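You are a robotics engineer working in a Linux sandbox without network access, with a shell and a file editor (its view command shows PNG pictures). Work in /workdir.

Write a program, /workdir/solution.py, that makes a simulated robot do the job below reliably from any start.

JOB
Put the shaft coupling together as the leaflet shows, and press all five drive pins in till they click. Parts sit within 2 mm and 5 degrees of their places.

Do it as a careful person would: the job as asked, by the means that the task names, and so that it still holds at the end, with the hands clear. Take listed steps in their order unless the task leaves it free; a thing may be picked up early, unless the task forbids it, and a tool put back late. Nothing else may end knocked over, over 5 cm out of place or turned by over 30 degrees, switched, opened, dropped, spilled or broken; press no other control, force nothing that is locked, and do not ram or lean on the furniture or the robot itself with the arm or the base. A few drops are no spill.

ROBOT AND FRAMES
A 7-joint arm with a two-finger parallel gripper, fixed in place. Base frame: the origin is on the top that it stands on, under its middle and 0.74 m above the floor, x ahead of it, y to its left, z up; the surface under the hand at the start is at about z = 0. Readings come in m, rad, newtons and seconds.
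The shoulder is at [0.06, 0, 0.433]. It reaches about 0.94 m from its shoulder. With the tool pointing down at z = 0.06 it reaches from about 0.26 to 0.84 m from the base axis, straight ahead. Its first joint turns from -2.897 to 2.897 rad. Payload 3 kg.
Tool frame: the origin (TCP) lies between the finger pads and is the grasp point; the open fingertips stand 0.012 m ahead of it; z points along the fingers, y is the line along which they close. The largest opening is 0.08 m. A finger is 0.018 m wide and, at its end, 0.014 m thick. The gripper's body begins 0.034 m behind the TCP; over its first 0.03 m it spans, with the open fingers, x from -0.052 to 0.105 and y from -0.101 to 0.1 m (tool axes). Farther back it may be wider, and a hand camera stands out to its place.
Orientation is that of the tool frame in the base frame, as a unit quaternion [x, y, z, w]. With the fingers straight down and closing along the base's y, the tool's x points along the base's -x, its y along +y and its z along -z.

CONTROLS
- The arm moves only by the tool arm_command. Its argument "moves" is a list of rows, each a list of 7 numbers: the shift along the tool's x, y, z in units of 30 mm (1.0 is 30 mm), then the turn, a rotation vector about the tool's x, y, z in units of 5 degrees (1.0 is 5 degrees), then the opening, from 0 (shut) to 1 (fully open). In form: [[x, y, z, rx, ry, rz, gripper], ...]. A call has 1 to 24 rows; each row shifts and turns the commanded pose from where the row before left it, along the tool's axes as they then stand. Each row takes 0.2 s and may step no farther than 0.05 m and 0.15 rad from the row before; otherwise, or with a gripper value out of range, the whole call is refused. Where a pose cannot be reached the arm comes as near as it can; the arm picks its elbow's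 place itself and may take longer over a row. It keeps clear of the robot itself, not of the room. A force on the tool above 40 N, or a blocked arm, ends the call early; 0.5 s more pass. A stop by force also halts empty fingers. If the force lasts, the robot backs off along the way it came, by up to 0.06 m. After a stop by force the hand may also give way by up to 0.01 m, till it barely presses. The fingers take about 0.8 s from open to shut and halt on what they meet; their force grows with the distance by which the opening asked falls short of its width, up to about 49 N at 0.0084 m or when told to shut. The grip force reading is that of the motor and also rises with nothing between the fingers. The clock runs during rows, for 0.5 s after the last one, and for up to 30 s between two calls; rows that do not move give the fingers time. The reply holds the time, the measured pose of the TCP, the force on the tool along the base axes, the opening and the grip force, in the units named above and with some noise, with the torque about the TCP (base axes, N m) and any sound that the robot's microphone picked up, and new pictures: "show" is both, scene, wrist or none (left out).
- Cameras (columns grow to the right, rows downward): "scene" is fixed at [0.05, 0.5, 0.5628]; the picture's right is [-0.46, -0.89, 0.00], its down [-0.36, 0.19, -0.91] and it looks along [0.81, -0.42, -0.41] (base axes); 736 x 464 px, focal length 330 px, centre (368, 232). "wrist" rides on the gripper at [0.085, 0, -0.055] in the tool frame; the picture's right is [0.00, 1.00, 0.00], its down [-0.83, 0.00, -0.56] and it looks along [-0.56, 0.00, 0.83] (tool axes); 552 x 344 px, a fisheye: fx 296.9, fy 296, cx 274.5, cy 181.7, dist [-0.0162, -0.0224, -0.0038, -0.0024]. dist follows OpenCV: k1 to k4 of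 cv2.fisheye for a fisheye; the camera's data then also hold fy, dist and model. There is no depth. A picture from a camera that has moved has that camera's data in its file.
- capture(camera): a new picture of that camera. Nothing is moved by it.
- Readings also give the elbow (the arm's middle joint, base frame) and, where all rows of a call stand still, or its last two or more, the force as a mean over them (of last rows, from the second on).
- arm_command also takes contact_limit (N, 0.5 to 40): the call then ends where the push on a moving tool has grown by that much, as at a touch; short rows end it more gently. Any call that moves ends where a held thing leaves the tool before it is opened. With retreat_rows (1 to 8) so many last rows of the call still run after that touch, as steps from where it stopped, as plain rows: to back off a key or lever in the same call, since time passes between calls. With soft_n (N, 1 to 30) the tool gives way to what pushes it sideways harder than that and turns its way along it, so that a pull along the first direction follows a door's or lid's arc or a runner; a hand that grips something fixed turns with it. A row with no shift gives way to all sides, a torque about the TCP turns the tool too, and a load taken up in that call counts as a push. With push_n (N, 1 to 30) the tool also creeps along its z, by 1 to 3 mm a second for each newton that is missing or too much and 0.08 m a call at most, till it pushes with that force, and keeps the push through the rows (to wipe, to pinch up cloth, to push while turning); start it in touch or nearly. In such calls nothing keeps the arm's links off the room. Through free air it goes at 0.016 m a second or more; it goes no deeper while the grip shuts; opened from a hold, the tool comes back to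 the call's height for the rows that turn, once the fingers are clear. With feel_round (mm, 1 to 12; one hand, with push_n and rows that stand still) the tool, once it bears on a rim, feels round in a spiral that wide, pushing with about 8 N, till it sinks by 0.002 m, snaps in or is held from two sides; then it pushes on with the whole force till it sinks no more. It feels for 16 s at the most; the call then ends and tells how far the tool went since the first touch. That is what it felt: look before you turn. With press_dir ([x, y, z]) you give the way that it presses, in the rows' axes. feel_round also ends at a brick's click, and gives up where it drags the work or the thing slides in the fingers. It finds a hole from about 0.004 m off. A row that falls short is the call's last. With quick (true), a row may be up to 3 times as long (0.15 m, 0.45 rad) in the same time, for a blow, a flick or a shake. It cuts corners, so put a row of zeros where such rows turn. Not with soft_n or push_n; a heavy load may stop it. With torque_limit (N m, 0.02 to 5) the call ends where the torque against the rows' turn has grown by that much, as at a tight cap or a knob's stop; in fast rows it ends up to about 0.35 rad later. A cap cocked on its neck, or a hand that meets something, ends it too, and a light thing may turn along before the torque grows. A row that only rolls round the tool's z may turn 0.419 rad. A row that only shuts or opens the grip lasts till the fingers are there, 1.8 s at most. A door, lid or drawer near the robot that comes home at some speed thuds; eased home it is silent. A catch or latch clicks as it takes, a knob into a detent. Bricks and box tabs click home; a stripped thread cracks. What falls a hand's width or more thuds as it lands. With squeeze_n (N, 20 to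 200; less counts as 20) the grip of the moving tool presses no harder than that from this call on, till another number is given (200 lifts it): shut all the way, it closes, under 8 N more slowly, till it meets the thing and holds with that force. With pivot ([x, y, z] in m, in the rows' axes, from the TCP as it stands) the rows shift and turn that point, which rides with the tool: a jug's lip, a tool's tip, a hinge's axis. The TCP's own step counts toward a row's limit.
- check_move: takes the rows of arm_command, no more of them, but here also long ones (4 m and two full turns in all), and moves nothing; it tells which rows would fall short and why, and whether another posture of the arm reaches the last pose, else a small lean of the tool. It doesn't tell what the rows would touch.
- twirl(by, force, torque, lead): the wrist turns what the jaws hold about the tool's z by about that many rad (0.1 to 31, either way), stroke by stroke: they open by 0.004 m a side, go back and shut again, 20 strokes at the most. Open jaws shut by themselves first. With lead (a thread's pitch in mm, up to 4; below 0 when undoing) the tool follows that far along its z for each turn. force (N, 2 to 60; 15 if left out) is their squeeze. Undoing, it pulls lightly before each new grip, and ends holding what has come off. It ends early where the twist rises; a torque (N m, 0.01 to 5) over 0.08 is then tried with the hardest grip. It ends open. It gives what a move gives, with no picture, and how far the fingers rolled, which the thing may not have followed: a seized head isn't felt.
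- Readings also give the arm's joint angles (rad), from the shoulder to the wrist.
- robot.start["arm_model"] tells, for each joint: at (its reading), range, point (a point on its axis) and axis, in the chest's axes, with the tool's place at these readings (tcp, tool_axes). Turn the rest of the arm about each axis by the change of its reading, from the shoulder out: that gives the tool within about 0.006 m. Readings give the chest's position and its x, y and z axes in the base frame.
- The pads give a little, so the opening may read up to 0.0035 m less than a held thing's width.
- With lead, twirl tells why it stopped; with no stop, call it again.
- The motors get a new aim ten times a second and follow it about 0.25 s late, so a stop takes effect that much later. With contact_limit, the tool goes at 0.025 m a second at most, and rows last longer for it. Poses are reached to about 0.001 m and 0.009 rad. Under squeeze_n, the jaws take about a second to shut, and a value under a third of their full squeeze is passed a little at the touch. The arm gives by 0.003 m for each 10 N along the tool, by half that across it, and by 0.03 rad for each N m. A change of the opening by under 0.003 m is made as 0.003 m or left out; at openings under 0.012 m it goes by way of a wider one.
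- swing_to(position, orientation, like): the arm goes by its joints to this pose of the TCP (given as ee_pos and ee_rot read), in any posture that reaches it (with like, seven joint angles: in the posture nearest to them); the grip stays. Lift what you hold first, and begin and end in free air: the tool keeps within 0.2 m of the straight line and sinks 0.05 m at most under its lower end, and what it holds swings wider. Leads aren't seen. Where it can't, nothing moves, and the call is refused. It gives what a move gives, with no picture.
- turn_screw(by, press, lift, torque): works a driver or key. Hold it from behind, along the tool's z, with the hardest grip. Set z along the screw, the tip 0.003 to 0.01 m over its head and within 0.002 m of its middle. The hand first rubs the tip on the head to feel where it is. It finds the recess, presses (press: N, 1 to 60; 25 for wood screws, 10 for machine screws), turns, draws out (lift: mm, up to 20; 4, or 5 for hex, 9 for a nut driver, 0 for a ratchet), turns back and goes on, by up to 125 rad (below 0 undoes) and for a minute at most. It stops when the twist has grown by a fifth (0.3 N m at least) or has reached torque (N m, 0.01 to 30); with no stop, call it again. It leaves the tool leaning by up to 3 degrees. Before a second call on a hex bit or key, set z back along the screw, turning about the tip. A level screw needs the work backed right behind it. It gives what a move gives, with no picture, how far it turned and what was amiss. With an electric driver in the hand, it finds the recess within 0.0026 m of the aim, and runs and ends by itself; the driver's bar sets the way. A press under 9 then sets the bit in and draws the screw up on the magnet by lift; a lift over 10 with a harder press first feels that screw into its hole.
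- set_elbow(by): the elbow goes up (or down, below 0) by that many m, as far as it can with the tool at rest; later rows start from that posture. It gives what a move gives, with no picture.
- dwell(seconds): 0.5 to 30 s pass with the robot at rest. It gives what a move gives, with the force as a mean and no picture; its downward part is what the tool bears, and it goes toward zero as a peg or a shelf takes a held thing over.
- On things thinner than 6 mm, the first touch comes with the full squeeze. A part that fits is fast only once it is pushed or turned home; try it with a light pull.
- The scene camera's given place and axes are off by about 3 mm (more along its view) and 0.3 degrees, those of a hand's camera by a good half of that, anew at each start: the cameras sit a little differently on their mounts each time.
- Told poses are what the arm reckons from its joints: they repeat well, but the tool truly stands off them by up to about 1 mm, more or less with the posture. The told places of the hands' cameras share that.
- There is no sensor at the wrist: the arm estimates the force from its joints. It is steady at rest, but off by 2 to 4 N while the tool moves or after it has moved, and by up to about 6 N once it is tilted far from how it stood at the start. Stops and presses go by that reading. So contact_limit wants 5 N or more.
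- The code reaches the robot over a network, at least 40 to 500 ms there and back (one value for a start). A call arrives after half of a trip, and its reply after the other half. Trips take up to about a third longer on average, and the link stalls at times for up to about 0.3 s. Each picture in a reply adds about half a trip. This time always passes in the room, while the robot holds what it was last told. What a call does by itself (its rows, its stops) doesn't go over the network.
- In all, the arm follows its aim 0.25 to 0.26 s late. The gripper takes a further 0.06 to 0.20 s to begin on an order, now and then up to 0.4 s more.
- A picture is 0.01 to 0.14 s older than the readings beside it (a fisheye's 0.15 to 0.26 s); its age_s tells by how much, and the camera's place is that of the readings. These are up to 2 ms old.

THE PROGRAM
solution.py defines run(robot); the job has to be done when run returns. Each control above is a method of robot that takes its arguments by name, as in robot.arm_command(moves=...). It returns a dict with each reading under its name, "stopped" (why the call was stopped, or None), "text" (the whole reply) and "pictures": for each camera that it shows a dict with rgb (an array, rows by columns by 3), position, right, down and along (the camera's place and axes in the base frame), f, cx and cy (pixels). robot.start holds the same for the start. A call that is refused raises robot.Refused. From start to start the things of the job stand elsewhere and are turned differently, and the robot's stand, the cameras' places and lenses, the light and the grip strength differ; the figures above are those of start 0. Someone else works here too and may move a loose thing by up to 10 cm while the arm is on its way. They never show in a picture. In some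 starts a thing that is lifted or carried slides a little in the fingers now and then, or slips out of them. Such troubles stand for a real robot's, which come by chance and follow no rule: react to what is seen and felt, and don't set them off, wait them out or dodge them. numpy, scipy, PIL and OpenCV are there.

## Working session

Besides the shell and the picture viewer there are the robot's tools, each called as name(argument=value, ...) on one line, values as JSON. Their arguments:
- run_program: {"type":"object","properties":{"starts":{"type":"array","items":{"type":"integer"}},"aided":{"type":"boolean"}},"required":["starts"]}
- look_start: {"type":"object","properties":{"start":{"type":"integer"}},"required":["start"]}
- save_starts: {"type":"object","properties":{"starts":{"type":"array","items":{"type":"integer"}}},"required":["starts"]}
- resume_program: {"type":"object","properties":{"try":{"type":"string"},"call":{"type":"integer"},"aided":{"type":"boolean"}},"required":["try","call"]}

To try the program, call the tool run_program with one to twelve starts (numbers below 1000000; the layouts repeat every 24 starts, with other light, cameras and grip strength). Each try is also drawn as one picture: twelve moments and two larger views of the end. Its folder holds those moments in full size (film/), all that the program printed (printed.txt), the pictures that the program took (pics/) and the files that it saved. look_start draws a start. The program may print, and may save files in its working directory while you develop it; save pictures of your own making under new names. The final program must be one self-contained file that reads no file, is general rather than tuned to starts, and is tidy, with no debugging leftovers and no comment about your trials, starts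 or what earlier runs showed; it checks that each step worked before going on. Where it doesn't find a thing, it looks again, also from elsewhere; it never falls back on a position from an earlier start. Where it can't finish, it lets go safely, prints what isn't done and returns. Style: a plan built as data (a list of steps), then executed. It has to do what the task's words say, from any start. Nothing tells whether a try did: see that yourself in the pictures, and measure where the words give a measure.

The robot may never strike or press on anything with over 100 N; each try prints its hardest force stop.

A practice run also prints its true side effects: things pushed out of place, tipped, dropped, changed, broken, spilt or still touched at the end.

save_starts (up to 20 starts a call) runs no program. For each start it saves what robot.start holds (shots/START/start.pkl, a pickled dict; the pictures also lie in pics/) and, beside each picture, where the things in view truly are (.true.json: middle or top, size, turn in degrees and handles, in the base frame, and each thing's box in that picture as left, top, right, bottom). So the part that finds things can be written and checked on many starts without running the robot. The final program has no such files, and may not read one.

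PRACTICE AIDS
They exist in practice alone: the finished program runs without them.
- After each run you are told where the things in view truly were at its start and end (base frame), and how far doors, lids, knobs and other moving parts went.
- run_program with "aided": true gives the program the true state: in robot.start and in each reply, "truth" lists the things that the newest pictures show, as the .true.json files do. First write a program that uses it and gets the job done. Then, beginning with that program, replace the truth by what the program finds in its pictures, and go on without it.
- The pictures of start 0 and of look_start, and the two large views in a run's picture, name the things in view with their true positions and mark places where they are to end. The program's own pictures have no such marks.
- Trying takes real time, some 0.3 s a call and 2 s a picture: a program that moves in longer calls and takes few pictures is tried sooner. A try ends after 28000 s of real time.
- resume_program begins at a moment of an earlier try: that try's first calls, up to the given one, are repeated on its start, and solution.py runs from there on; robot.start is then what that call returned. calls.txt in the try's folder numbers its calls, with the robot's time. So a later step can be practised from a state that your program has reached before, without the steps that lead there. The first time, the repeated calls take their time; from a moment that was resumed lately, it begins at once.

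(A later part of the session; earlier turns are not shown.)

```bash
cd /workdir && sed -n 1,420p src/70_job.py
```

```text
# ---------------------------------------------------------------------------------------------
# The job
# ---------------------------------------------------------------------------------------------

SURVEY_HEIGHT = 0.33
SURVEY_ROUNDS = [   # azimuth (degrees), reach and lean (degrees); the second round only if something is missing
    [(-40, 0.62, 24), (0, 0.62, 24), (40, 0.62, 24), (80, 0.62, 24), (90, 0.32, 34), (30, 0.32, 34), (-30, 0.32, 34)],
    [(-85, 0.40, 24), (-70, 0.66, 10), (-20, 0.68, 5), (20, 0.68, 5), (60, 0.68, 5), (110, 0.66, 10), (125, 0.42, 24)],
]
LOOKS = [   # for close views: cost, distance from the TCP to the thing, lean (degrees)
    (0.0, 0.085, 0), (0.6, 0.085, 17), (1.2, 0.085, 34), (0.5, 0.085, -15),
    (2.0, 0.125, 0), (2.4, 0.125, 25), (2.8, 0.125, 45), (3.2, 0.125, -30),
]
PROBES = [  # sideways offsets to try, per look at the hole
    np.vstack([np.zeros((1, 3)), ring(0.0014, 0, 4)]),
    np.vstack([np.zeros((1, 3)), ring(0.0020, 0, 4, 45 * DEG), ring(0.0030, 0, 4)]),
]
TOUCH_N, INSERT_N, NUDGE_N, PRESS_N = 12, 10, 18, 37
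FOUND = 0.4     # least share of a thing's outline that has to show where it is expected
TOPPLING = shift(z=0.004) @ turn(1, 40 * DEG)   # how to let go of an upright pin so that it ends lying


class Job:
    def __init__(self, robot):
        self.arm, self.bench = Arm(robot), Bench()
        self.planner = Planner(self.bench, self.arm)
        self.wood, self.mount_error = None, np.zeros(6)
        self.steel = None
        self.held = self.grip = None
        self.pressed = []
        self.surveys, self.shots = 0, []

    @property
    def top(self):
        """The upper half of what is assembled so far."""
        return next((alloy for alloy in self.bench.all("alloy") if alloy.slot), self.steel)

    # --- Getting about -----------------------------------------------------------------------

    def swing_along(self, start, end, longest):
        """Swing in stretches short enough to stay on the way that was checked, and shorter if the robot refuses."""
        stops = np.linspace(start, end, int(np.abs(end - start).max() / longest) + 2)
        for before, joints in zip(stops, stops[1:]):
            try:
                self.arm.swing(self.planner.kinematics.forward(joints[None])[0][0], joints)
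            except Refusal:
                if longest < 0.5:
                    raise
                self.swing_along(before, joints, min(np.abs(joints - before).max() / 2.5, 0.4))

    def travel(self, end):
        load = None if self.held is None else load_spheres(self.held, self.grip)
        for _ in range(4):
            with suppress(Refusal):
                for via in self.planner.way(end, load, self.held):
                    self.swing_along(self.arm.joints, via, 1.1)
                return
            self.planner.refused.append(np.array([self.arm.joints, via]))
        raise Impasse("the robot finds no way there")

    def hover(self, stance):
        try:
            self.travel(stance.joints)
        except Impasse:
            self.planner.barred.append(stance.work)
            raise
        self.require_reached(stance, stance.hover, 0.006)

    def require_reached(self, stance, pose, tolerance):
        distance, angle = gap(self.arm.tool, pose)
        if distance > tolerance or angle > 4 * DEG:
            self.planner.barred.append(stance.work)
            raise Setback(f"the arm stays {distance * 1000:.0f} mm short of a pose")

    def lower(self, pose, heights):
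        """Come down on a pose in stages, each of which corrects the sideways error of the one before."""
        for height in heights:
            self.arm.glide(shift(z=height) @ pose, contact_limit=TOUCH_N)

    def withdraw(self, lift):
        start = self.arm.tool
        self.arm.glide(shift(z=lift) @ start, stride=0.008)
        self.arm.glide(hovering(start, lift))

    # --- Looking -----------------------------------------------------------------------------

    def view(self):
        picture = self.arm.picture()
        if self.held is not None:
            self.held.pose = self.arm.tool @ inverse(self.grip.pose)
        return View(picture, self.arm.tool, self.arm.opening, self.wood, self.mount_error)

    def survey(self):
        """Map the bench from high up, each time from slightly different places."""
        self.arm.set_jaws(FULL_OPENING)
        if not self.surveys:
            self.arm.glide(shift(z=max(SURVEY_HEIGHT + 0.01 - self.arm.tool[2, 3], 0)) @ self.arm.tool)
        swerve, thorough, self.shots = (0, 12, -12)[self.surveys % 3], self.surveys % 3 == 2, []
        self.surveys += 1
        for stations in SURVEY_ROUNDS:
            for azimuth, reach, lean in stations:
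                tool = (shift(0.06) @ turn(2, (azimuth + swerve) * DEG) @ spot(reach, 0, np.pi, SURVEY_HEIGHT)
                        @ pointing(lean * DEG))[None]
                joints, cost = self.planner.postures(tool, tool)
                if cost[0] < np.inf:
                    with suppress(Impasse):
                        self.travel(joints[0])
                        self.shots.append((self.arm.picture(), self.arm.tool, self.arm.opening))
            if not self.shots:
                raise Setback("no way up to look over the bench")
            self.wood = wood_colour([shot[0] for shot in self.shots])
            self.read_map()
            if self.steel and not thorough and not any(map(self.missing, HANDLING)):
                return
        if self.steel is None:
            raise Setback("the steel half isn't in sight")

    def missing(self, kind):
        return (HANDLING[kind].count if kind in HANDLING else 1) - len(self.bench.all(kind))

    def overview(self):
        return Search([View(*shot, self.wood, self.mount_error) for shot in self.shots])

    def read_map(self):
        """Find everything anew in the pictures of the last survey, except what sits in the coupling."""
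        bench, search = self.bench, self.overview()
        bench.inland = bench_map(search)
        bench.things = bench.riders(self.steel) if self.steel else []

        def find(pattern, most=1):
            return search.find(pattern, most, lambda at: map_lookup(bench.inland, at) > 0.02)

        bench.leaflet = next(iter(find(PATTERNS["leaflet"])), None)
        for pose in find(PATTERNS["alloy"].raised(COLLAR_TOP) if bench.all("alloy") else PATTERNS["steel"]):
            if self.steel is None:
                self.steel = Thing("steel", shift(*pose[:2, 3]))
                bench.things.append(self.steel)
            moved = (pose - self.steel.pose)[:2, 3]
            if np.linalg.norm(moved) > 0.007:
                bench.relocate(self.steel, shift(*moved) @ self.steel.pose)
        for thing in bench.things:
            search.blank(apply(thing.pose, thing.shape.skin()), 2)
        for name in ("alloy", "block", "plug", "bush", "pin", "lying plug", "lying bush"):
            kind = PATTERNS[name].kind
            bench.things += [Thing(kind, pose) for pose in find(PATTERNS[name], self.missing(kind))]
        bench.posts = np.zeros((0, 3))
        posts = clutter(search, bench.inland)
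        bench.posts = posts[bench.distance(posts * [1, 1, 0] + 0.03 * UP) > 0.012]

    def search_on_top_of(self, stand, kind):
        """Look for parts of a kind that have landed on the coupling or the block."""
        level, search = stand.pose[2, 3] + stand.shape.holes[-1][2], self.overview()
        for thing in self.bench.all(kind):
            search.blank(apply(thing.pose, thing.shape.skin()))

        def over_stand(places):
            below = np.column_stack([places, np.full(len(places), level - 0.005)])
            return distance_to(stand.shape, apply(inverse(stand.pose), below)) < 0

        for pattern in PATTERNS.values():
            if pattern.kind == kind:
                poses = search.find(pattern.raised(level), self.missing(kind), over_stand)
                self.bench.things += [Thing(kind, pose) for pose in poses]

    def look_down_on(self, thing, count):
        """Close views of a thing from as many different sides."""
        self.arm.set_jaws(FULL_OPENING)
        height = max(rider.pose[2, 3] + rider.shape.length for rider in self.bench.riders(thing))
        top = shift(*thing.pose[:2, 3], height)
        rated = []
        for cost, back, tilt in LOOKS:
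            works = top @ SPINS @ pointing(tilt * DEG) @ shift(z=HOVER - back)
            sight = apply(works @ shift(z=-HOVER), np.linspace([0.085, 0, -0.055], [0.02, 0, back - 0.035], 6))
            stances = self.planner.stances(works[self.bench.distance(sight).min(1) > 0.02], 0.0, FULL_OPENING)
            rated += [(stance.cost + cost, stance) for stance in stances]
        if not rated:
            raise Setback(f"no way to look at the {thing.kind} half")
        views = []

        def rating(option):
            apart = min((gap(option[1].hover, view.tool)[1] for view in views), default=0.0)
            return option[0] - 2 * min(apart, 1.9) + 0.03 * np.abs(option[1].joints - self.arm.joints).sum()

        for _ in range(count):
            self.hover(min(rated, key=rating)[1])
            views.append(self.view())
        return views

    def fit_level(self, thing, views, reach, twist, guesses=None):
        """The pose of a thing that rests as before, but may be shifted by reach and turned by twist."""
        twist *= thing.lying or thing.kind in ("steel", "alloy", "block")
        fits = [fit(replace(thing, pose=guess), views, self.bench.but(thing),
                    [reach / 2, reach / 2, 0.0005, 0, 0, twist / 2], search=[reach, reach, 0, 0, 0, twist])
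                for guess in guesses or [thing.pose]]
        pose, support = max(fits, key=lambda result: result[1])
        if support < FOUND:
            raise Setback(f"the {thing.kind} isn't where it was")
        return pose

    def fit_half(self, half, views):
        """The pose of a coupling half whose turn isn't known, to a fifth of a turn."""
        return self.fit_level(half, views, 0.012, 8 * DEG, [half.pose @ turn(2, bolt_circle_turn(half, views))])

    def turn_to_keyway(self, half, views):
        angle = keyway(half, views)
        if angle is None:
            raise Setback(f"the keyway of the {half.kind} half doesn't show clearly")
        half.pose = half.pose @ turn(2, angle)

    def study_steel(self):
        """Measure the steel half from three sides, which also tells how the camera sits on its mount."""
        steel = self.steel
        views = self.look_down_on(steel, 3)
        steel.pose = self.fit_half(steel, views[:1])
        seen_at = np.concatenate([self.fit_level(steel, [view], 0.012, 3 * DEG)[:2, 3] for view in views])
        rows = np.vstack([np.hstack([np.eye(2), -view.tool[:2, :2]]) for view in views])
        x, y, *error = np.linalg.solve(rows.T @ rows + np.diag([0, 0, 0.05, 0.05]), rows.T @ seen_at)
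        steel.pose = spot(x, y, steel.yaw)
        self.mount_error[:2] += error
        for view in views:
            view.remount(self.mount_error)
        steel.pose, support = fit(steel, views, self.bench.but(steel), [0.005, 0.005, 0, 0, 0, 2 * DEG],
                                  mount_error=self.mount_error)
        if support < FOUND:
            self.mount_error[:] = 0
            raise Setback("the pictures of the steel half don't agree")
        self.turn_to_keyway(steel, views)
        self.read_map()

    def locate(self, thing, view):
        """Measure a thing that is about to be picked up."""
        if thing.slot is not None:
            thing.pose = self.fit_seated(thing, view)
            return
        level, search = thing.pose[2, 3] - thing.lying * thing.shape.lying_z, Search([view])
        level *= level > 0.008
        for other in self.bench.but(thing):
            if not level or other.kind == thing.kind:
                search.blank(apply(other.pose, other.shape.skin()))
        name = "lying " + thing.kind if thing.lying and thing.kind != "pin" else thing.kind
        finds = search.find(PATTERNS[name].raised(level), 2,
                            lambda at: np.linalg.norm(at - thing.middle[:2], axis=1) < 0.12)
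        if not finds:
            raise Setback(f"the {thing.kind} isn't where it was")
        pose = min(finds, key=lambda pose: gap(pose, thing.pose)[0])
        guesses = [pose if thing.lying else spot(*pose[:2, 3], thing.yaw, level)]
        if thing.lying:     # a half hidden part may have been found end for end
            guesses += [nudge(pose, np.append(np.zeros(3), np.pi * UP), replace(thing, pose=pose).middle), thing.pose]
        thing.pose = self.fit_level(thing, [view], 0.006, 8 * DEG, guesses)

    def fit_seated(self, thing, view):
        """The pose of a thing that should be in its slot, where it may lean or stand proud."""
        lean = {"pin": 4, "alloy": 1}.get(thing.kind, 2) * DEG
        twist = 3 * DEG * (thing.kind == "alloy")
        pose, support = fit(thing, [view], self.bench.but(thing), [0.001, 0.001, 0.003, lean, lean, twist],
                            search=[0.002, 0.002, 0.008, 0, 0, twist])
        if support < FOUND or not shows_top(replace(thing, pose=pose), view):
            raise Setback(f"the {thing.kind} doesn't show in its place")
        return pose

    def measure_grip(self, view):
        """Allow for how the held part really sits between the pads, in case it has slid."""
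        thing, axes = self.held, view.tool[:3, :3]
        lean, twist = (2 if thing.kind == "pin" else 0.7) * DEG, 2 * DEG * (thing.kind == "alloy")
        steady = fit(thing, [view], [], [0.0007, 0.0004, 0.001, 0, lean, twist], axes)
        slid = fit(thing, [view], [], [0.003, 0.0004, 0.004, 0, 5 * DEG, twist], axes,
                   search=[0.008, 0, 0.008, 0, 15 * DEG, twist])
        thing.pose, support = slid if slid[1] > steady[1] + 0.25 else steady
        if support < FOUND:
            raise Setback(f"the {thing.kind} doesn't show between the fingers")
        self.grip.pose = inverse(thing.pose) @ view.tool

    # --- Handling ----------------------------------------------------------------------------

    def holding(self):
        return -0.004 < self.arm.opening - self.grip.width < 0.003

    def require_held(self):
        if not self.holding():
            raise Setback(f"the {self.held.kind} isn't between the fingers")

    def pick(self, transfer):
        """Pick the thing up; False if things turn out to lie otherwise, which calls for a new plan."""
        thing, grip = transfer.thing, transfer.grip
        self.arm.set_jaws(grip.opening)
        self.hover(transfer.pick)
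        view = self.view()
        self.locate(thing, view)
        work = thing.pose @ grip.pose
        for other in self.bench.but(thing):
            if other.slot is None and distance_to(other.shape, apply(inverse(other.pose), [work[:3, 3]]))[0] < 0.05:
                with suppress(Setback):
                    self.bench.relocate(other, self.fit_level(other, [view], 0.004, 2 * DEG))
        distance, angle = gap(work, transfer.pick.work)
        room = self.bench.room(work, finger_spheres(grip.opening), thing)[0]
        if distance > 0.005 or angle > 8 * DEG or room < -0.0015:
            return False
        self.lower(work, (max(transfer.pick.lift, 0.02), 0.005, 0.0))
        self.require_reached(transfer.pick, work, 0.003)
        miss = inverse(work) @ self.arm.tool
        self.arm.set_jaws(0.0)
        self.held, self.grip = thing, replace(grip, pose=grip.pose @ shift(miss[0, 3], 0, miss[2, 3]))
        thing.slot, thing.done = None, False
        self.require_held()
        self.withdraw(transfer.pick.lift)
        return True

    def insert(self, work, way_in, offsets):
        """Lead the held part into its slot, trying beside the aim if it lands on the rim."""
        self.lower(work, [way_in + 0.011])
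        for offset in apply(turn(2, heading(work[:3, 1])), offsets):
            aim = shift(*offset) @ work
            self.arm.glide(shift(z=way_in + 0.006) @ aim, stride=0.005)
            self.lower(aim, [way_in + 0.0025])
            self.arm.move(aim, stride=0.0015, contact_limit=INSERT_N)
            self.require_held()
            if self.arm.tool[2, 3] - aim[2, 3] < 0.0025:
                return True
            self.arm.glide(shift(z=0.004) @ self.arm.tool, stride=0.004)
        self.arm.glide(shift(z=way_in + FREE_LIFT) @ work)
        return False

    def mate(self, stance, slot, spin):
        """Measure both the held part and its host, and bring them together."""
        aside = HANDLING[self.held.kind].aside
        for look, offsets in enumerate(PROBES):
            if aside or look:
                self.arm.glide(hovering(stance.work, stance.lift, aside))
            view = self.view()
            self.require_held()
            self.measure_grip(view)
            self.bench.relocate(slot.host, self.fit_level(slot.host, [view], 0.007, 4 * DEG))
            if self.insert(release_pose(slot, spin, self.grip), entry(slot, self.grip), offsets):
                return
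        raise Setback(f"the {self.held.kind} doesn't go in")

    def place(self, stance, slot, spin):
        self.hover(stance)
        if slot.host is None:
            self.lower(stance.work, [stance.lift])
            self.arm.move(shift(z=0.0007) @ stance.work, stride=0.002, contact_limit=INSERT_N)
            self.require_held()
        else:
            self.mate(stance, slot, spin)
        self.arm.set_jaws(self.grip.width + 0.010)
        self.held.pose, self.held.slot = slot.pose @ spin, slot if slot.host else None
        self.held = None
        self.withdraw(stance.lift)

    def bear_down(self, work, force):
        """Push with a growing force, which is then kept up, till the work pose is reached; False if it isn't."""
        clicks, push = self.arm.clicks, 0.0
        for _ in range(45):
            push = self.arm.sink(np.clip((force - push) * 0.00015, -0.001, 0.003))
            clicked = self.arm.clicks > clicks
            arrived = self.arm.tool[2, 3] - work[2, 3] < (0.004 if clicked else 0.002)
            if push is None or arrived and push > force * (0.4 if clicked else 0.7):
                break
        return arrived

    def push_down(self, thing, seat, force):
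        """Push a thing down with the shut fingertips; returns whether it got to its seat."""
        self.arm.set_jaws(0.0)
        top, lift = shift(*seat[:3, 3] + thing.shape.length * UP), thing.pose[2, 3] - seat[2, 3] + 0.008
        rated = [(stance.cost + 3 * abs(tilt), stance) for tilt in np.array([0, 12, -12, 25, -22, 35]) * DEG
                 for stance in self.planner.stances(
                     top @ SPINS @ pointing(tilt) @ shift(0.009 * np.sign(tilt), 0, -0.012), lift, 0.0, thing)]
        if not rated:
            raise Setback(f"no way to reach the top of the {thing.kind}")
        stance = min(rated, key=lambda pair: pair[0] + 0.05 * np.abs(pair[1].joints - self.arm.joints).sum())[1]
        self.hover(stance)
        host = self.fit_level(thing.host, [self.view()], 0.004, 3 * DEG)
        work = shift(*(host - thing.host.pose)[:2, 3]) @ stance.work
        self.bench.relocate(thing.host, host)
        for _ in range(3):
            self.lower(work, (lift, lift - 0.004))
            seated = self.bear_down(work, force)
            self.arm.glide(shift(z=lift) @ self.arm.tool, stride=0.008)
            if seated:
                thing.pose = shift(z=seat[2, 3] - thing.slot.pose[2, 3]) @ thing.slot.pose
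                break
        else:
            self.planner.barred.append(stance.work)
        self.arm.glide(stance.hover)
        return seated

    # --- Steps -------------------------------------------------------------------------------

    def open_slots(self, kind):
        if kind == "bush":
            slots = [Slot(shift(x, y, POCKET_FLOOR), self.steel, hole, STEEL_TOP - POCKET_FLOOR)
                     for hole, (x, y) in enumerate(BOLT_CIRCLE)]
        elif kind == "pin":
            slots = [Slot(shift(x, y, PIN_LOOSE), self.top, hole, FLANGE - PIN_LOOSE)
                     for hole, (x, y) in enumerate(BOLT_CIRCLE)]
        else:
            slots = [Slot(shift(z=STEEL_TOP - SPIGOT if kind == "plug" else COLLAR_TOP), self.steel, 0, SPIGOT)]
        taken = [thing.slot.hole for thing in self.bench.all(kind) if thing.done]
        return [slot for slot in slots if slot.hole not in taken]

    def hardest_first(self, slots):
        """Pin holes in the order of filling: those that a leaning hand reaches well stay free the longest."""
        pin = Thing("pin", laid_down("pin"))
        rated = self.planner.places(pin, standing_grips(pin)[0][1], slots)
        return sorted(slots, key=lambda slot: -min((s.cost for s, at, _ in rated if at is slot), default=np.inf))

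    def seat(self, kind, count):
        """Bring parts of this kind into their places until so many are there."""
        for _ in range(10):
            waiting = [thing for thing in self.bench.all(kind) if not thing.done]
            if len(self.bench.all(kind)) - len(waiting) >= count:
                return
            if not waiting:
                raise Setback(f"no {kind} in sight")
            goals, halfway = self.open_slots(kind), []
            if kind == "pin":
                waiting = [pin for pin in waiting if pin.slot] or waiting
                goal, *halfway = self.hardest_first(goals)
```

```bash
cd /workdir && sed -n 420,560p src/70_job.py; cat src/50_arm.py
```

```text
                goal, *halfway = self.hardest_first(goals)
                goals = [goal]
            if kind == "alloy":
                views = self.look_down_on(waiting[0], 1)
                waiting[0].pose = self.fit_half(waiting[0], views)
                self.turn_to_keyway(waiting[0], views)
            transfer = self.planner.next_transfer(waiting, goals, halfway)
            if transfer is None:
                raise Setback(f"no way to take a {kind} to its place")
            if self.pick(transfer):
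                self.place(transfer.place, transfer.slot, transfer.spin)
                if transfer.slot in goals:
                    self.check_seat(transfer.thing, self.view())
        raise Setback(f"the {kind} doesn't get to its place")

    def check_seat(self, thing, view):
        """Count the thing as done if it sits as it should; else it will be taken out and set again."""
        seat, pose = thing.pose, self.fit_seated(thing, view)
        if thing.kind == "alloy":
            yaw = heading(pose[:3, 0])
            thing.done = gap(pose, seat)[0] < 0.002 and abs(wrap(yaw - thing.yaw)) < 1.2 * DEG
            thing.pose = spot(*pose[:2, 3], yaw, seat[2, 3]) if thing.done else pose
        elif thing.kind != "pin" and pose[2, 3] - seat[2, 3] > 0.003:
            thing.pose = pose
            thing.done = self.push_down(thing, seat, NUDGE_N)
        else:
            thing.done = True

    def press(self, count):
        """Press pins home until so many have clicked."""
        while len(self.pressed) < count:
            self.seat("pin", len(self.pressed) + 1)
            pin = next(pin for pin in self.bench.all("pin") if pin.done and pin not in self.pressed)
            if not self.push_down(pin, shift(z=PIN_HOME - PIN_LOOSE) @ pin.slot.pose, PRESS_N):
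                raise Setback("the pin doesn't click home")
            self.pressed.append(pin)

    def move_clear(self):
        self.look_down_on(self.steel, 1)
        self.arm.glide(shift(z=0.08) @ self.arm.tool)

    # --- When a step fails -------------------------------------------------------------------

    def let_go(self):
        """Get the hand off the work, and set down whatever it holds on a free spot."""
        if self.held is not None and not self.holding():
            self.arm.set_jaws(self.grip.opening)
            self.held = None
        thing = self.held
        self.arm.move(shift(z=0.03) @ self.arm.tool, stride=0.008)
        if thing is not None:
            thing.pose = self.arm.tool @ inverse(self.grip.pose)
            upright, lying = np.eye(4), laid_down(thing.kind)
            for rest in {"alloy": [upright], "pin": [lying, TOPPLING]}.get(thing.kind, [upright, lying]):
                options = self.planner.places(thing, self.grip, self.planner.bench_slots(thing, rest))
                if options:
                    self.place(*options[0])
                    return
            raise Setback(f"no place to set the {thing.kind} down")

    def take_stock(self, kind, views):
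        """See afresh which of the open slots for a kind hold a part."""
        self.bench.things = [t for t in self.bench.things if t.kind != kind or t.done or t.slot is None]
        stock = []
        for slot in self.open_slots(kind):
            thing = Thing(kind, slot.pose, slot)
            with suppress(Setback):
                if all(shows_top(thing, view) for view in views):
                    self.fit_seated(thing, views[0])
                    stock.append(thing)
        self.bench.things += stock
        return stock

    def recover(self):
        """Put down what is held, and find out anew where everything is."""
        self.let_go()
        self.survey()
        views = self.look_down_on(self.steel, 2)
        due = next(kind for kind in HANDLING if kind == "pin" or self.open_slots(kind))
        if due != "alloy" or not self.take_stock(due, views):
            self.bench.relocate(self.top, self.fit_half(self.top, views))
        stock = self.take_stock(due, views)
        self.read_map()
        for stand in [self.top] + self.bench.all("block"):
            self.search_on_top_of(stand, due)
        for thing in stock if due in ("bush", "plug") else []:
            self.check_seat(thing, views[-1])


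@dataclass
class Step:
    words: str
    action: callable
    arguments: tuple = ()


PLAN = [
    Step("map the bench", Job.survey),
    Step("measure the steel half and its keyway", Job.study_steel),
    *[Step(f"put bush {n} into a pocket", Job.seat, ("bush", n)) for n in range(1, 6)],
    Step("put the plug into the bore", Job.seat, ("plug", 1)),
    Step("put the alloy half on, keyway over keyway", Job.seat, ("alloy", 1)),
    *[step for n in range(1, 6) for step in (Step(f"set pin {n} into its hole", Job.seat, ("pin", n)),
                                             Step(f"press pin {n} till it clicks", Job.press, (n,)))],
    Step("move clear", Job.move_clear),
]
ATTEMPTS = 6


def carry_out(job, step):
    for attempt in range(ATTEMPTS):
        try:
            if attempt:
                job.recover()
            step.action(job, *step.arguments)
            return True
        except Setback as setback:
            print(f"{step.words}: {setback}")
    return False


def run(robot):
    job = Job(robot)
    for index, step in enumerate(PLAN):
        if not carry_out(job, step):
            with suppress(Setback):
                job.let_go()
                job.arm.glide(shift(z=0.08) @ job.arm.tool)
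            print("Not done: " + "; ".join(step.words for step in PLAN[index:]))
            return
    print("The coupling is assembled and all five pins have clicked.")


# ---------------------------------------------------------------------------------------------
# The arm
# ---------------------------------------------------------------------------------------------

FULL_OPENING = 0.08


def pointing(tilt):
    """The tool pointing down with its camera towards +x, then leaning so that the camera rises by tilt."""
    return turn(0, np.pi) @ turn(1, tilt)


def finger_drop(tilt):
    """How far the lowest corner of a finger is below the TCP."""
    return 0.012 * np.cos(tilt) + 0.009 * np.abs(np.sin(tilt))


def gap(pose, other):
    """Distance and angle between poses."""
    cosine = ((pose[..., :3, :3] * other[..., :3, :3]).sum((-1, -2)) - 1) / 2
    return np.linalg.norm(pose[..., :3, 3] - other[..., :3, 3], axis=-1), np.arccos(np.clip(cosine, -1, 1))


class Kinematics:
    """Forward and inverse kinematics for stacks of postures."""

    def __init__(self, start):
        model, chest, origin = start["arm_model"], np.array(start["chest axes"]), np.array(start["chest position"])
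        self.zero, self.limits = np.array(model["at"]), np.array(model["range"])
        self.points, axes = np.array(model["point"]) @ chest + origin, np.array(model["axis"]) @ chest
        self.axes = axes / np.linalg.norm(axes, axis=1, keepdims=True)
        self.tool = shift(*(np.array(model["tcp"]) @ chest + origin))
        self.tool[:3, :3] = Rotation.from_matrix((np.array(model["tool_axes"]) @ chest).T).as_matrix()

    def forward(self, joints):
        """Tool poses, and for each joint a point on its axis and the axis."""
        turned, moved = np.tile(np.eye(3), (len(joints), 1, 1)), np.zeros((len(joints), 3))
        points, axes = [], []
        for point, axis, angle in zip(self.points, self.axes, (joints - self.zero).T):
            points.append(turned @ point + moved)
            axes.append(turned @ axis)
            cross, angle = np.cross(np.eye(3), axis), angle[:, None, None]
            turned = turned @ (np.eye(3) + np.sin(angle) * cross + (1 - np.cos(angle)) * (cross @ cross))
            moved = points[-1] - turned @ point
        motion = shift(*moved.T)
        motion[:, :3, :3] = turned
        return motion @ self.tool, np.stack(points, 1), np.stack(axes, 1)

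    def slack(self, joints):
        return np.minimum(joints - self.limits[:, 0], self.limits[:, 1] - joints)

    def solve(self, goals, joints, relax=0):
        """Postures near the given ones that reach the goals, and whether they do.

        For the first relax rounds the elbow is drawn upright and the joints away from their limits.
        """
        for index in range(relax + 10):
            tools, points, axes = self.forward(joints)
            spin = Rotation.from_matrix(goals[:, :3, :3] @ np.swapaxes(tools[:, :3, :3], 1, 2)).as_rotvec()
            error = np.hstack([goals[:, :3, 3] - tools[:, :3, 3], 0.3 * spin])
            columns = np.concatenate([np.cross(axes, tools[:, None, :3, 3] - points), 0.3 * axes], -1)
            jacobian, wish = np.swapaxes(columns, 1, 2), np.zeros_like(joints)
            if index < relax:
                wish = np.sign(self.limits.mean(1) - joints) * np.maximum(0.45 - self.slack(joints), 0)
                wish[:, 2] -= 0.4 * joints[:, 2]
            rest = error[..., None] - jacobian @ wish[..., None]
            step = wish + (columns @ np.linalg.solve(jacobian @ columns + 3e-4 * np.eye(6), rest))[..., 0]
            step *= 0.4 / np.maximum(np.abs(step).max(1, keepdims=True), 0.4)
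            joints = np.clip(joints + step, self.limits[:, 0] + 0.12, self.limits[:, 1] - 0.12)
        return joints, np.linalg.norm(error, axis=1) < 5e-4

    def guesses(self, goals):
        """A few postures per goal to start solving from, which differ in the roll of the forearm."""
        joints = np.tile([0.0, 0.4, 0.0, 1.9, 0.0, 0.9, 0.0], (len(goals), 5, 1))
        joints[..., 0] = heading(goals[:, :3, 3] - 0.2 * goals[:, :3, 2] - self.points[0])[:, None]
        joints[..., 4] = [0.0, -1.1, 1.1, -2.2, 2.2]
        joints, goals = joints.reshape(-1, 7), np.repeat(goals, 5, 0)
        left = inverse(self.forward(joints)[0]) @ goals
        roll, middle = np.arctan2(left[:, 1, 0] - left[:, 0, 1], left[:, 0, 0] + left[:, 1, 1]), self.limits[6].mean()
        joints[:, 6] = middle + wrap(roll * np.sign(self.axes[6] @ self.tool[:3, 2]) - middle)
        return joints, goals


class Arm:
    """The robot's controls, in terms of tool poses."""

    def __init__(self, robot):
        self.robot, self.reading = robot, robot.start
        self.jaws, self.clicks = min(self.opening / FULL_OPENING, 1.0), 0

    @property
    def tool(self):
        pose = shift(*self.reading["ee_pos"])
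        pose[:3, :3] = Rotation.from_quat(self.reading["ee_rot"]).as_matrix()
        return pose

    @property
    def joints(self):
        return np.array(self.reading["joint angles"])

    @property
    def opening(self):
        return self.reading["opening"]

    def call(self, control, **arguments):
        """Use a control; returns why it stopped early, if it did."""
        try:
            self.reading = getattr(self.robot, control)(**arguments)
        except self.robot.Refused as refusal:
            raise Refusal(f"{control} was refused: {refusal}") from None
        self.clicks += any("heard" in line and "snap" in line for line in self.reading["text"].splitlines())
        return self.reading["stopped"]

    def rows(self, goal, stride):
        """Rows along the straight line from the measured pose to the goal."""
        change = inverse(self.tool) @ goal
        spin = Rotation.from_matrix(change[:3, :3]).as_rotvec()
        count = int(max(np.linalg.norm(change[:3, 3]) / stride, np.linalg.norm(spin) / 0.1)) + 1
        steps = Rotation.from_rotvec(-np.outer(np.arange(count), spin) / count).apply(change[:3, 3] / count)
        return [[*(step / 0.03).tolist(), *(spin / count / (5 * DEG)).tolist(), self.jaws] for step in steps]

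    def move(self, goal, stride=0.015, **options):
        """Go straight to the goal; returns why it stopped early, if it did."""
        rows = self.rows(goal, stride)
        for first in range(0, len(rows), 24):
            if self.call("arm_command", moves=rows[first:first + 24], **options):
                break
        return self.reading["stopped"]

    def glide(self, goal, **options):
        """Go straight to the goal through what should be free air."""
        if self.move(goal, **options):
            raise Setback(f"the arm was stopped: {self.reading['stopped']}")

    def swing(self, goal, joints):
        position, orientation = goal[:3, 3].tolist(), Rotation.from_matrix(goal[:3, :3]).as_quat().tolist()
        if self.call("swing_to", position=position, orientation=orientation, like=joints.tolist()):
            raise Setback(f"the arm was stopped: {self.reading['stopped']}")

    def rest(self, rows=1, **options):
        self.call("arm_command", moves=[[0.0] * 6 + [self.jaws]] * rows, **options)

    def sink(self, depth):
        """Aim lower than before, which pushes harder on what is in the way; returns the push, None after a stop."""
        row = [*(-self.tool[2, :3] * depth / 2 / 0.03).tolist(), 0.0, 0.0, 0.0, self.jaws]
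        stopped = self.call("arm_command", moves=[row] * 2 + [[0.0] * 6 + [self.jaws]] * 2)
        return None if stopped else self.reading["ft_force"][2]

    def set_jaws(self, opening):
        if abs(opening - self.jaws * FULL_OPENING) > 0.001:
            self.jaws = opening / FULL_OPENING
            self.rest(3)

    def picture(self):
        self.rest(show="wrist")
        return self.reading["pictures"]["wrist"]
```

```bash
cd /workdir && cat src/10_shapes.py src/20_view.py
```

```text
"""Assembles the pin-and-bush shaft coupling in the order of its leaflet.

The wrist camera maps the bench and then measures every part, and the hole it goes into, by
fitting the part's outline to the edges in a close picture. A small planner chooses grips and arm
postures that keep clear of everything on the map. Pins lie flat, so they are picked with the hand
leaning one way and set into a hole with it leaning the other way. Units: metres, radians, newtons.
"""
from contextlib import suppress
from dataclasses import dataclass, field, replace
from itertools import product

import cv2
import numpy as np
from scipy.spatial.transform import Rotation

DEG = np.pi / 180
UP = np.array([0.0, 0.0, 1.0])


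class Setback(Exception):
    """A step didn't work out; it may be tried again after a new look."""


class Refusal(Setback):
    """The robot wouldn't take a call, and nothing moved."""


class Impasse(Setback):
    """There is no way to a posture from where the arm is."""


# ---------------------------------------------------------------------------------------------
# Poses (4 x 4 matrices, or stacks of them)
# ---------------------------------------------------------------------------------------------

def shift(x=0.0, y=0.0, z=0.0):
    x, y, z = np.broadcast_arrays(x, y, z)
    pose = np.tile(np.eye(4), x.shape + (1, 1))
    pose[..., :3, 3] = np.stack([x, y, z], -1)
    return pose


def turn(axis, angle):
    """Rotation about the x (0), y (1) or z (2) axis."""
    angle = np.asarray(angle, float)
    pose = np.tile(np.eye(4), angle.shape + (1, 1))
    i, j = (axis + 1) % 3, (axis + 2) % 3
    pose[..., i, i] = pose[..., j, j] = np.cos(angle)
    pose[..., j, i], pose[..., i, j] = np.sin(angle), -np.sin(angle)
    return pose


def spot(x, y, yaw, z=0.0):
    return shift(x, y, z) @ turn(2, yaw)


def apply(pose, points):
    return np.asarray(points) @ np.swapaxes(pose[..., :3, :3], -1, -2) + pose[..., None, :3, 3]


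def inverse(pose):
    return np.linalg.inv(pose)


def nudge(pose, change, about):
    """The pose, turned about a point by change[3:] and then shifted by change[:3]."""
    motion = np.eye(4)
    motion[:3, :3] = Rotation.from_rotvec(change[3:]).as_matrix()
    motion[:3, 3] = about + change[:3] - motion[:3, :3] @ about
    return motion @ pose


def heading(vector):
    return np.arctan2(vector[..., 1], vector[..., 0])


def wrap(angle, period=2 * np.pi):
    return (angle + period / 2) % period - period / 2


def ring(radius, z, count, phase=0.0, centre=(0.0, 0.0)):
    angle = phase + np.arange(count) * 2 * np.pi / count
    return np.stack([centre[0] + radius * np.cos(angle), centre[1] + radius * np.sin(angle),
                     np.full(count, z)], -1)


def lattice(xs, ys, zs):
    return np.array(list(product(xs, ys, zs)), float)


# ---------------------------------------------------------------------------------------------
# Shapes. A part's origin is the middle of its lower end (a pin's tip) and z runs along its axis.
# The x axis of a coupling half points at its keyway.
# ---------------------------------------------------------------------------------------------

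@dataclass
class Shape:
    drums: list = field(default_factory=list)   # stacked cylinders: (radius, from z, to z, chamfers)
    boxes: list = field(default_factory=list)   # (low corner, high corner)
    holes: list = field(default_factory=list)   # mouths: (x, y, z, radius, +1 facing up or -1 down)
    sink: float = 0.0                           # how far below its mouth a hole's edge shows
    slope: float = 0.0                          # of the axis, when the part lies on the bench
    lying_z: float = 0.0                        # height of the origin then

    @property
    def length(self):
        return self.drums[-1][2] if self.drums else self.boxes[0][1][2]

    def skin(self):
        """Points that span the shape."""
        rings = [ring(r, z, 16) for r, z0, z1, _ in self.drums for z in (z0, z1)]
        return np.vstack(rings + [lattice(*np.linspace(low, high, 5).T) for low, high in self.boxes])


BOLT_CIRCLE = ring(0.040, 0.0, 5)[:, :2]
BLOCK_HOLES = np.stack([np.arange(-2, 3) * 0.052, np.zeros(5)], -1)
STEEL_TOP, POCKET_FLOOR, COLLAR_TOP, SPIGOT, FLANGE, BLOCK_TOP = 0.046, 0.030, 0.050, 0.018, 0.012, 0.026
LEAFLET_HALF_WIDTH, LEAFLET_HEIGHT, LEAFLET_RUN, LEAFLET_DEPTH = 0.21, 0.265, 0.150, 0.193

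SHAPES = {
    "steel": Shape(drums=[(0.030, 0.0, 0.0265, (0.0, 0.0)), (0.056, 0.0265, STEEL_TOP, (0.0003, 0.0003))], sink=0.0008,
                   holes=[(0, 0, STEEL_TOP, 0.0142, 1)] + [(x, y, STEEL_TOP, 0.01145, 1) for x, y in BOLT_CIRCLE]),
    "alloy": Shape(drums=[(0.056, 0.0, FLANGE, (0.0007, 0.0007)), (0.0231, FLANGE, 0.0382, (0.0, 0.0007))], sink=0.0004,
                   holes=[(0, 0, 0.0382, 0.0141, 1)] + [(x, y, FLANGE, 0.0062, 1) for x, y in BOLT_CIRCLE]),
    "plug": Shape(drums=[(0.014, 0.0, 0.018, (0.0013, 0.0)), (0.0208, 0.018, 0.022, (0.0003, 0.0003)),
                         (0.014, 0.022, 0.040, (0.0, 0.0013))], slope=0.38, lying_z=0.0125),
    "bush": Shape(drums=[(0.0109, 0.0, 0.0201, (0.0013, 0.0013))], sink=0.0011, lying_z=0.011,
                  holes=[(0, 0, 0.0201, 0.0061, 1), (0, 0, 0.0, 0.0061, -1)]),
    "pin": Shape(drums=[(0.0058, 0.0, 0.032, (0.0016, 0.0)), (0.0087, 0.032, 0.043, (0.0004, 0.0007))],
                 slope=0.098, lying_z=0.0057),
    "block": Shape(boxes=[((-0.136, -0.032, 0.0), (0.136, 0.032, BLOCK_TOP))],
                   holes=[(x, y, BLOCK_TOP, 0.0065, 1) for x, y in BLOCK_HOLES]),
}
STAND = Shape(boxes=[((-0.19, -0.145, 0.068), (0.152, 0.222, 0.10))])
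LEAFLET_SKIN = np.array([[x, y * LEAFLET_HALF_WIDTH, z] for y in np.linspace(-1, 1, 9) for x, z in
                         [(0, 0), (LEAFLET_RUN / 2, LEAFLET_HEIGHT / 2), (LEAFLET_RUN, LEAFLET_HEIGHT),
                          (LEAFLET_DEPTH, 0)]])


def laid_down(kind):
    """Pose of a lying part in the frame of its spot: its middle over the origin, its top end towards +x."""
    shape = SHAPES[kind]
    return shift(-shape.length / 2 * np.cos(shape.slope), 0, shape.lying_z) @ turn(1, np.pi / 2 - shape.slope)


@dataclass(eq=False)
class Thing:
    kind: str
    pose: np.ndarray
    slot: "Slot" = None     # what it sits in; None on the bare bench
    done: bool = False

    @property
    def host(self):
        return self.slot.host if self.slot else None

    @property
    def shape(self):
        return SHAPES[self.kind]

    @property
    def middle(self):
        return self.pose[:3, 3] + self.pose[:3, 2] * self.shape.length / 2

    @property
    def lying(self):
        return self.pose[2, 2] < 0.7

    @property
    def yaw(self):
        return heading(self.pose[:3, 2 if self.lying else 0])


def shadowed(shape, eye, points, grow):
    """Which points the shape hides from the eye (all in the shape's frame)."""
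    rays = points - eye
    rays = np.where(np.abs(rays) < 1e-9, 1e-9, rays)
    hidden = np.zeros(len(points), bool)
    for radius, z0, z1, chamfers in shape.drums:
        slim = grow - (max(chamfers) if grow < 0 else 0)
        a, b = (rays[:, :2] ** 2).sum(1), rays[:, :2] @ eye[:2]
        root = b * b - a * (eye[:2] @ eye[:2] - (radius + slim) ** 2)
        span = np.sqrt(np.maximum(root, 0))
        ends = np.sort(np.stack([z0 - grow - eye[2], z1 + grow - eye[2]])[:, None] / rays[:, 2], 0)
        enter, leave = np.maximum((-b - span) / a, ends[0]), np.minimum((-b + span) / a, ends[1])
        hidden |= (root > 0) & (np.maximum(enter, 0) < np.minimum(leave, 1))
    for low, high in shape.boxes:
        ends = np.sort(np.stack([np.array(low) - grow - eye, np.array(high) + grow - eye])[:, None] / rays, 0)
        hidden |= np.maximum(ends[0].max(1), 0) < np.minimum(ends[1].min(1), 1)
    return hidden


def outline(shape, eye):
    """Points and tangents of the silhouette and the holes' mouths, seen from the eye (shape's frame)."""
    points, tangents = [], []

    def add_rim(radius, z, centre, wanted):
        count = int(np.clip(radius * 4000, 28, 120))
        rim, outward = ring(radius, z, count, centre=centre), ring(1.0, 0.0, count)
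        keep = wanted(((eye - rim) * outward).sum(1), eye[2] - z)
        points.append(rim[keep])
        tangents.append(np.cross(UP, outward[keep]))

    for radius, z0, z1, chamfers in shape.drums:
        for z, sign, chamfer in ((z0, -1, chamfers[0]), (z1, 1, chamfers[1])):
            if chamfer:
                add_rim(radius - chamfer, z, (0, 0), lambda out, up: sign * up * (out + sign * up) < 0)
                add_rim(radius, z - sign * chamfer, (0, 0), lambda out, up: out * (out + sign * up) < 0)
        distance = np.hypot(*eye[:2])
        if distance > radius * 1.3:
            heights = np.arange(z0 + 0.002, z1 - 0.0015, 0.0015)
            for angle in heading(eye) + np.array([-1, 1]) * np.arccos(radius / distance):
                points.append(lattice([radius * np.cos(angle)], [radius * np.sin(angle)], heights).reshape(-1, 3))
                tangents.append(np.tile(UP, (len(heights), 1)))
    outer = sum(map(len, points))
    for x, y, z, radius, facing in shape.holes:
        add_rim(radius, z, (x, y), lambda out, up: np.full(len(out), facing * up > 0.012))
    points, tangents = np.vstack(points), np.vstack(tangents)
    seen = ~shadowed(shape, eye, points, -0.0002)
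    points[outer:, 2] -= np.copysign(shape.sink, eye[2])
    return points[seen], tangents[seen]


# ---------------------------------------------------------------------------------------------
# Pictures
# ---------------------------------------------------------------------------------------------

def log_colour(rgb):
    """Redness, yellowness and brightness, as logarithms: exposure and colour cast only offset them."""
    red, green, blue = np.moveaxis(np.log(cv2.GaussianBlur(rgb.astype(np.float32), (0, 0), 1.0) + 3), -1, 0)
    return np.stack([red - green, green - blue, green], -1)


def wood_colour(pictures):
    """The bench top's redness and yellowness: the commonest warm colour."""
    colours = np.vstack([log_colour(p["rgb"])[::3, ::3, :2].reshape(-1, 2) for p in pictures])
    warm = colours[(colours[:, 0] > 0.05) & (colours[:, 1] > 0.25)]
    return np.median(warm if len(warm) else colours, 0)


def ramp(values, off, on):
    return np.clip((values - off) / (on - off), 0, 1).astype(np.float32)


def sample(image, pixels):
    """The image's values at any array of pixel positions."""
    flat = np.asarray(pixels, np.float32).reshape(-1, 2)
    padded = np.zeros((-(-max(len(flat), 1) // 512) * 512, 2), np.float32)
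    padded[:len(flat)] = flat
    values = cv2.remap(image, padded.reshape(-1, 512, 2), None, cv2.INTER_LINEAR)
    return values.reshape((-1,) + image.shape[2:])[:len(flat)].reshape(pixels.shape[:-1] + image.shape[2:])


class View:
    """A wrist picture with its camera model and its pixels sorted into colour classes."""

    def __init__(self, picture, tool, opening, wood, mount_error):
        self.tool, self.rgb = tool, picture["rgb"]
        left, _, right = np.linalg.svd(np.array([picture["right"], picture["down"], picture["along"]]).T)
        self.told = shift(*picture["position"])
        self.told[:3, :3] = left @ right
        self.focal = np.array([picture["f"], picture.get("fy", picture["f"])])
        self.centre = np.array([picture["cx"], picture["cy"]])
        self.bend = np.append(np.array(picture["dist"])[::-1], 1.0)
        self.remount(mount_error)

        red, yellow, bright = np.moveaxis(log_colour(self.rgb) - np.append(wood, 0), -1, 0)
        woody = ramp(np.abs(red), 0.13, 0.08) * ramp(np.abs(yellow), 0.24, 0.15)
        bright = bright - np.median(bright[woody > 0.5] if (woody > 0.5).mean() > 0.02 else bright)
        grey, dark = ramp(yellow, -0.15, -0.28), ramp(bright, -0.40, -0.70)
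        self.brightness = bright.astype(np.float32)
        self.classes = {
            "wood": woody * ramp(bright, -1.0, -0.7),
            "grey": grey,
            "pale": grey * ramp(bright, -0.15, 0.05),
            "dull": grey * ramp(bright, 0.20, 0.0),
            "black": dark * ramp(yellow, 0.02, -0.12) * ramp(red, 0.12, 0.02),
            "bore": dark * ramp(yellow, -0.18, -0.06),
            "orange": ramp(red, 0.07, 0.15) * ramp(yellow, 0.0, 0.08),
            "brass": ramp(yellow, 0.12, 0.22) * ramp(red - 0.3 * yellow, 0.13, 0.07),
        }
        mix = np.array([[0.4, 1.0, 0.5], [0.5, -1.0, 0.5], [0.1, 0.0, -1.0]], np.float32)
        self.contrast = self.rgb.astype(np.float32) @ mix / np.float32(np.median(self.rgb[..., 1]) + 10)

        rows, columns = np.indices(bright.shape)
        self.pixels = np.stack([columns, rows], -1).astype(float)
        self.clear = (np.linalg.norm((self.pixels - self.centre) / self.focal, axis=-1) < 0.97).astype(np.float32)
        self.clear[:2] = self.clear[-2:] = self.clear[:, :2] = self.clear[:, -2:] = 0
        for side in (-1, 1):
            for xs, ys, zs in (((-0.0095, 0.0095), (-0.0005, 0.0145), (-0.011, 0.012)),
                               ((-0.011, 0.012), (0.004, 0.029), (-0.045, -0.009))):
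                self.cover(self.clear, apply(tool, lattice(xs, side * (opening / 2 + np.array(ys)), zs)), 2)

    def remount(self, mount_error):
        """Allow for the way the camera sits on its mount (a shift and a turn, in the tool's axes)."""
        told = inverse(self.tool) @ self.told
        self.pose = self.tool @ nudge(told, mount_error, told[:3, 3])
        self.eye = self.pose[:3, 3]

    def project(self, points):
        local = (points - self.eye) @ self.pose[:3, :3]
        aside = np.hypot(local[..., 0], local[..., 1]) + 1e-12
        angle = np.arctan2(aside, local[..., 2])
        scale = angle * np.polyval(self.bend, np.minimum(angle, 1.1) ** 2) / aside
        return local[..., :2] * scale[..., None] * self.focal + self.centre

    def on_plane(self, pixels, z):
        """Where the pixels' rays meet the level plane at height z."""
        offset = (pixels - self.centre) / self.focal
        bent = np.linalg.norm(offset, axis=-1, keepdims=True) + 1e-12
        angle = bent
        for _ in range(6):
            angle = bent / np.polyval(self.bend, np.minimum(angle, 1.1) ** 2)
        rays = np.concatenate([offset * np.sin(angle) / bent, np.cos(angle)], -1) @ self.pose[:3, :3].T
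        return self.eye + rays * (z - self.eye[2]) / np.minimum(rays[..., 2:], -1e-3)

    def cover(self, mask, points, margin):
        """Blank, in the mask, the patch that these points span."""
        ahead = (points - self.eye) @ self.pose[:3, 2] > 0
        if ahead.sum() >= 3:
            hull = cv2.convexHull(np.round(self.project(points[ahead])).astype(np.int32))
            cv2.fillConvexPoly(mask, hull, 0)
            cv2.polylines(mask, [hull], True, 0, 2 * margin)
```

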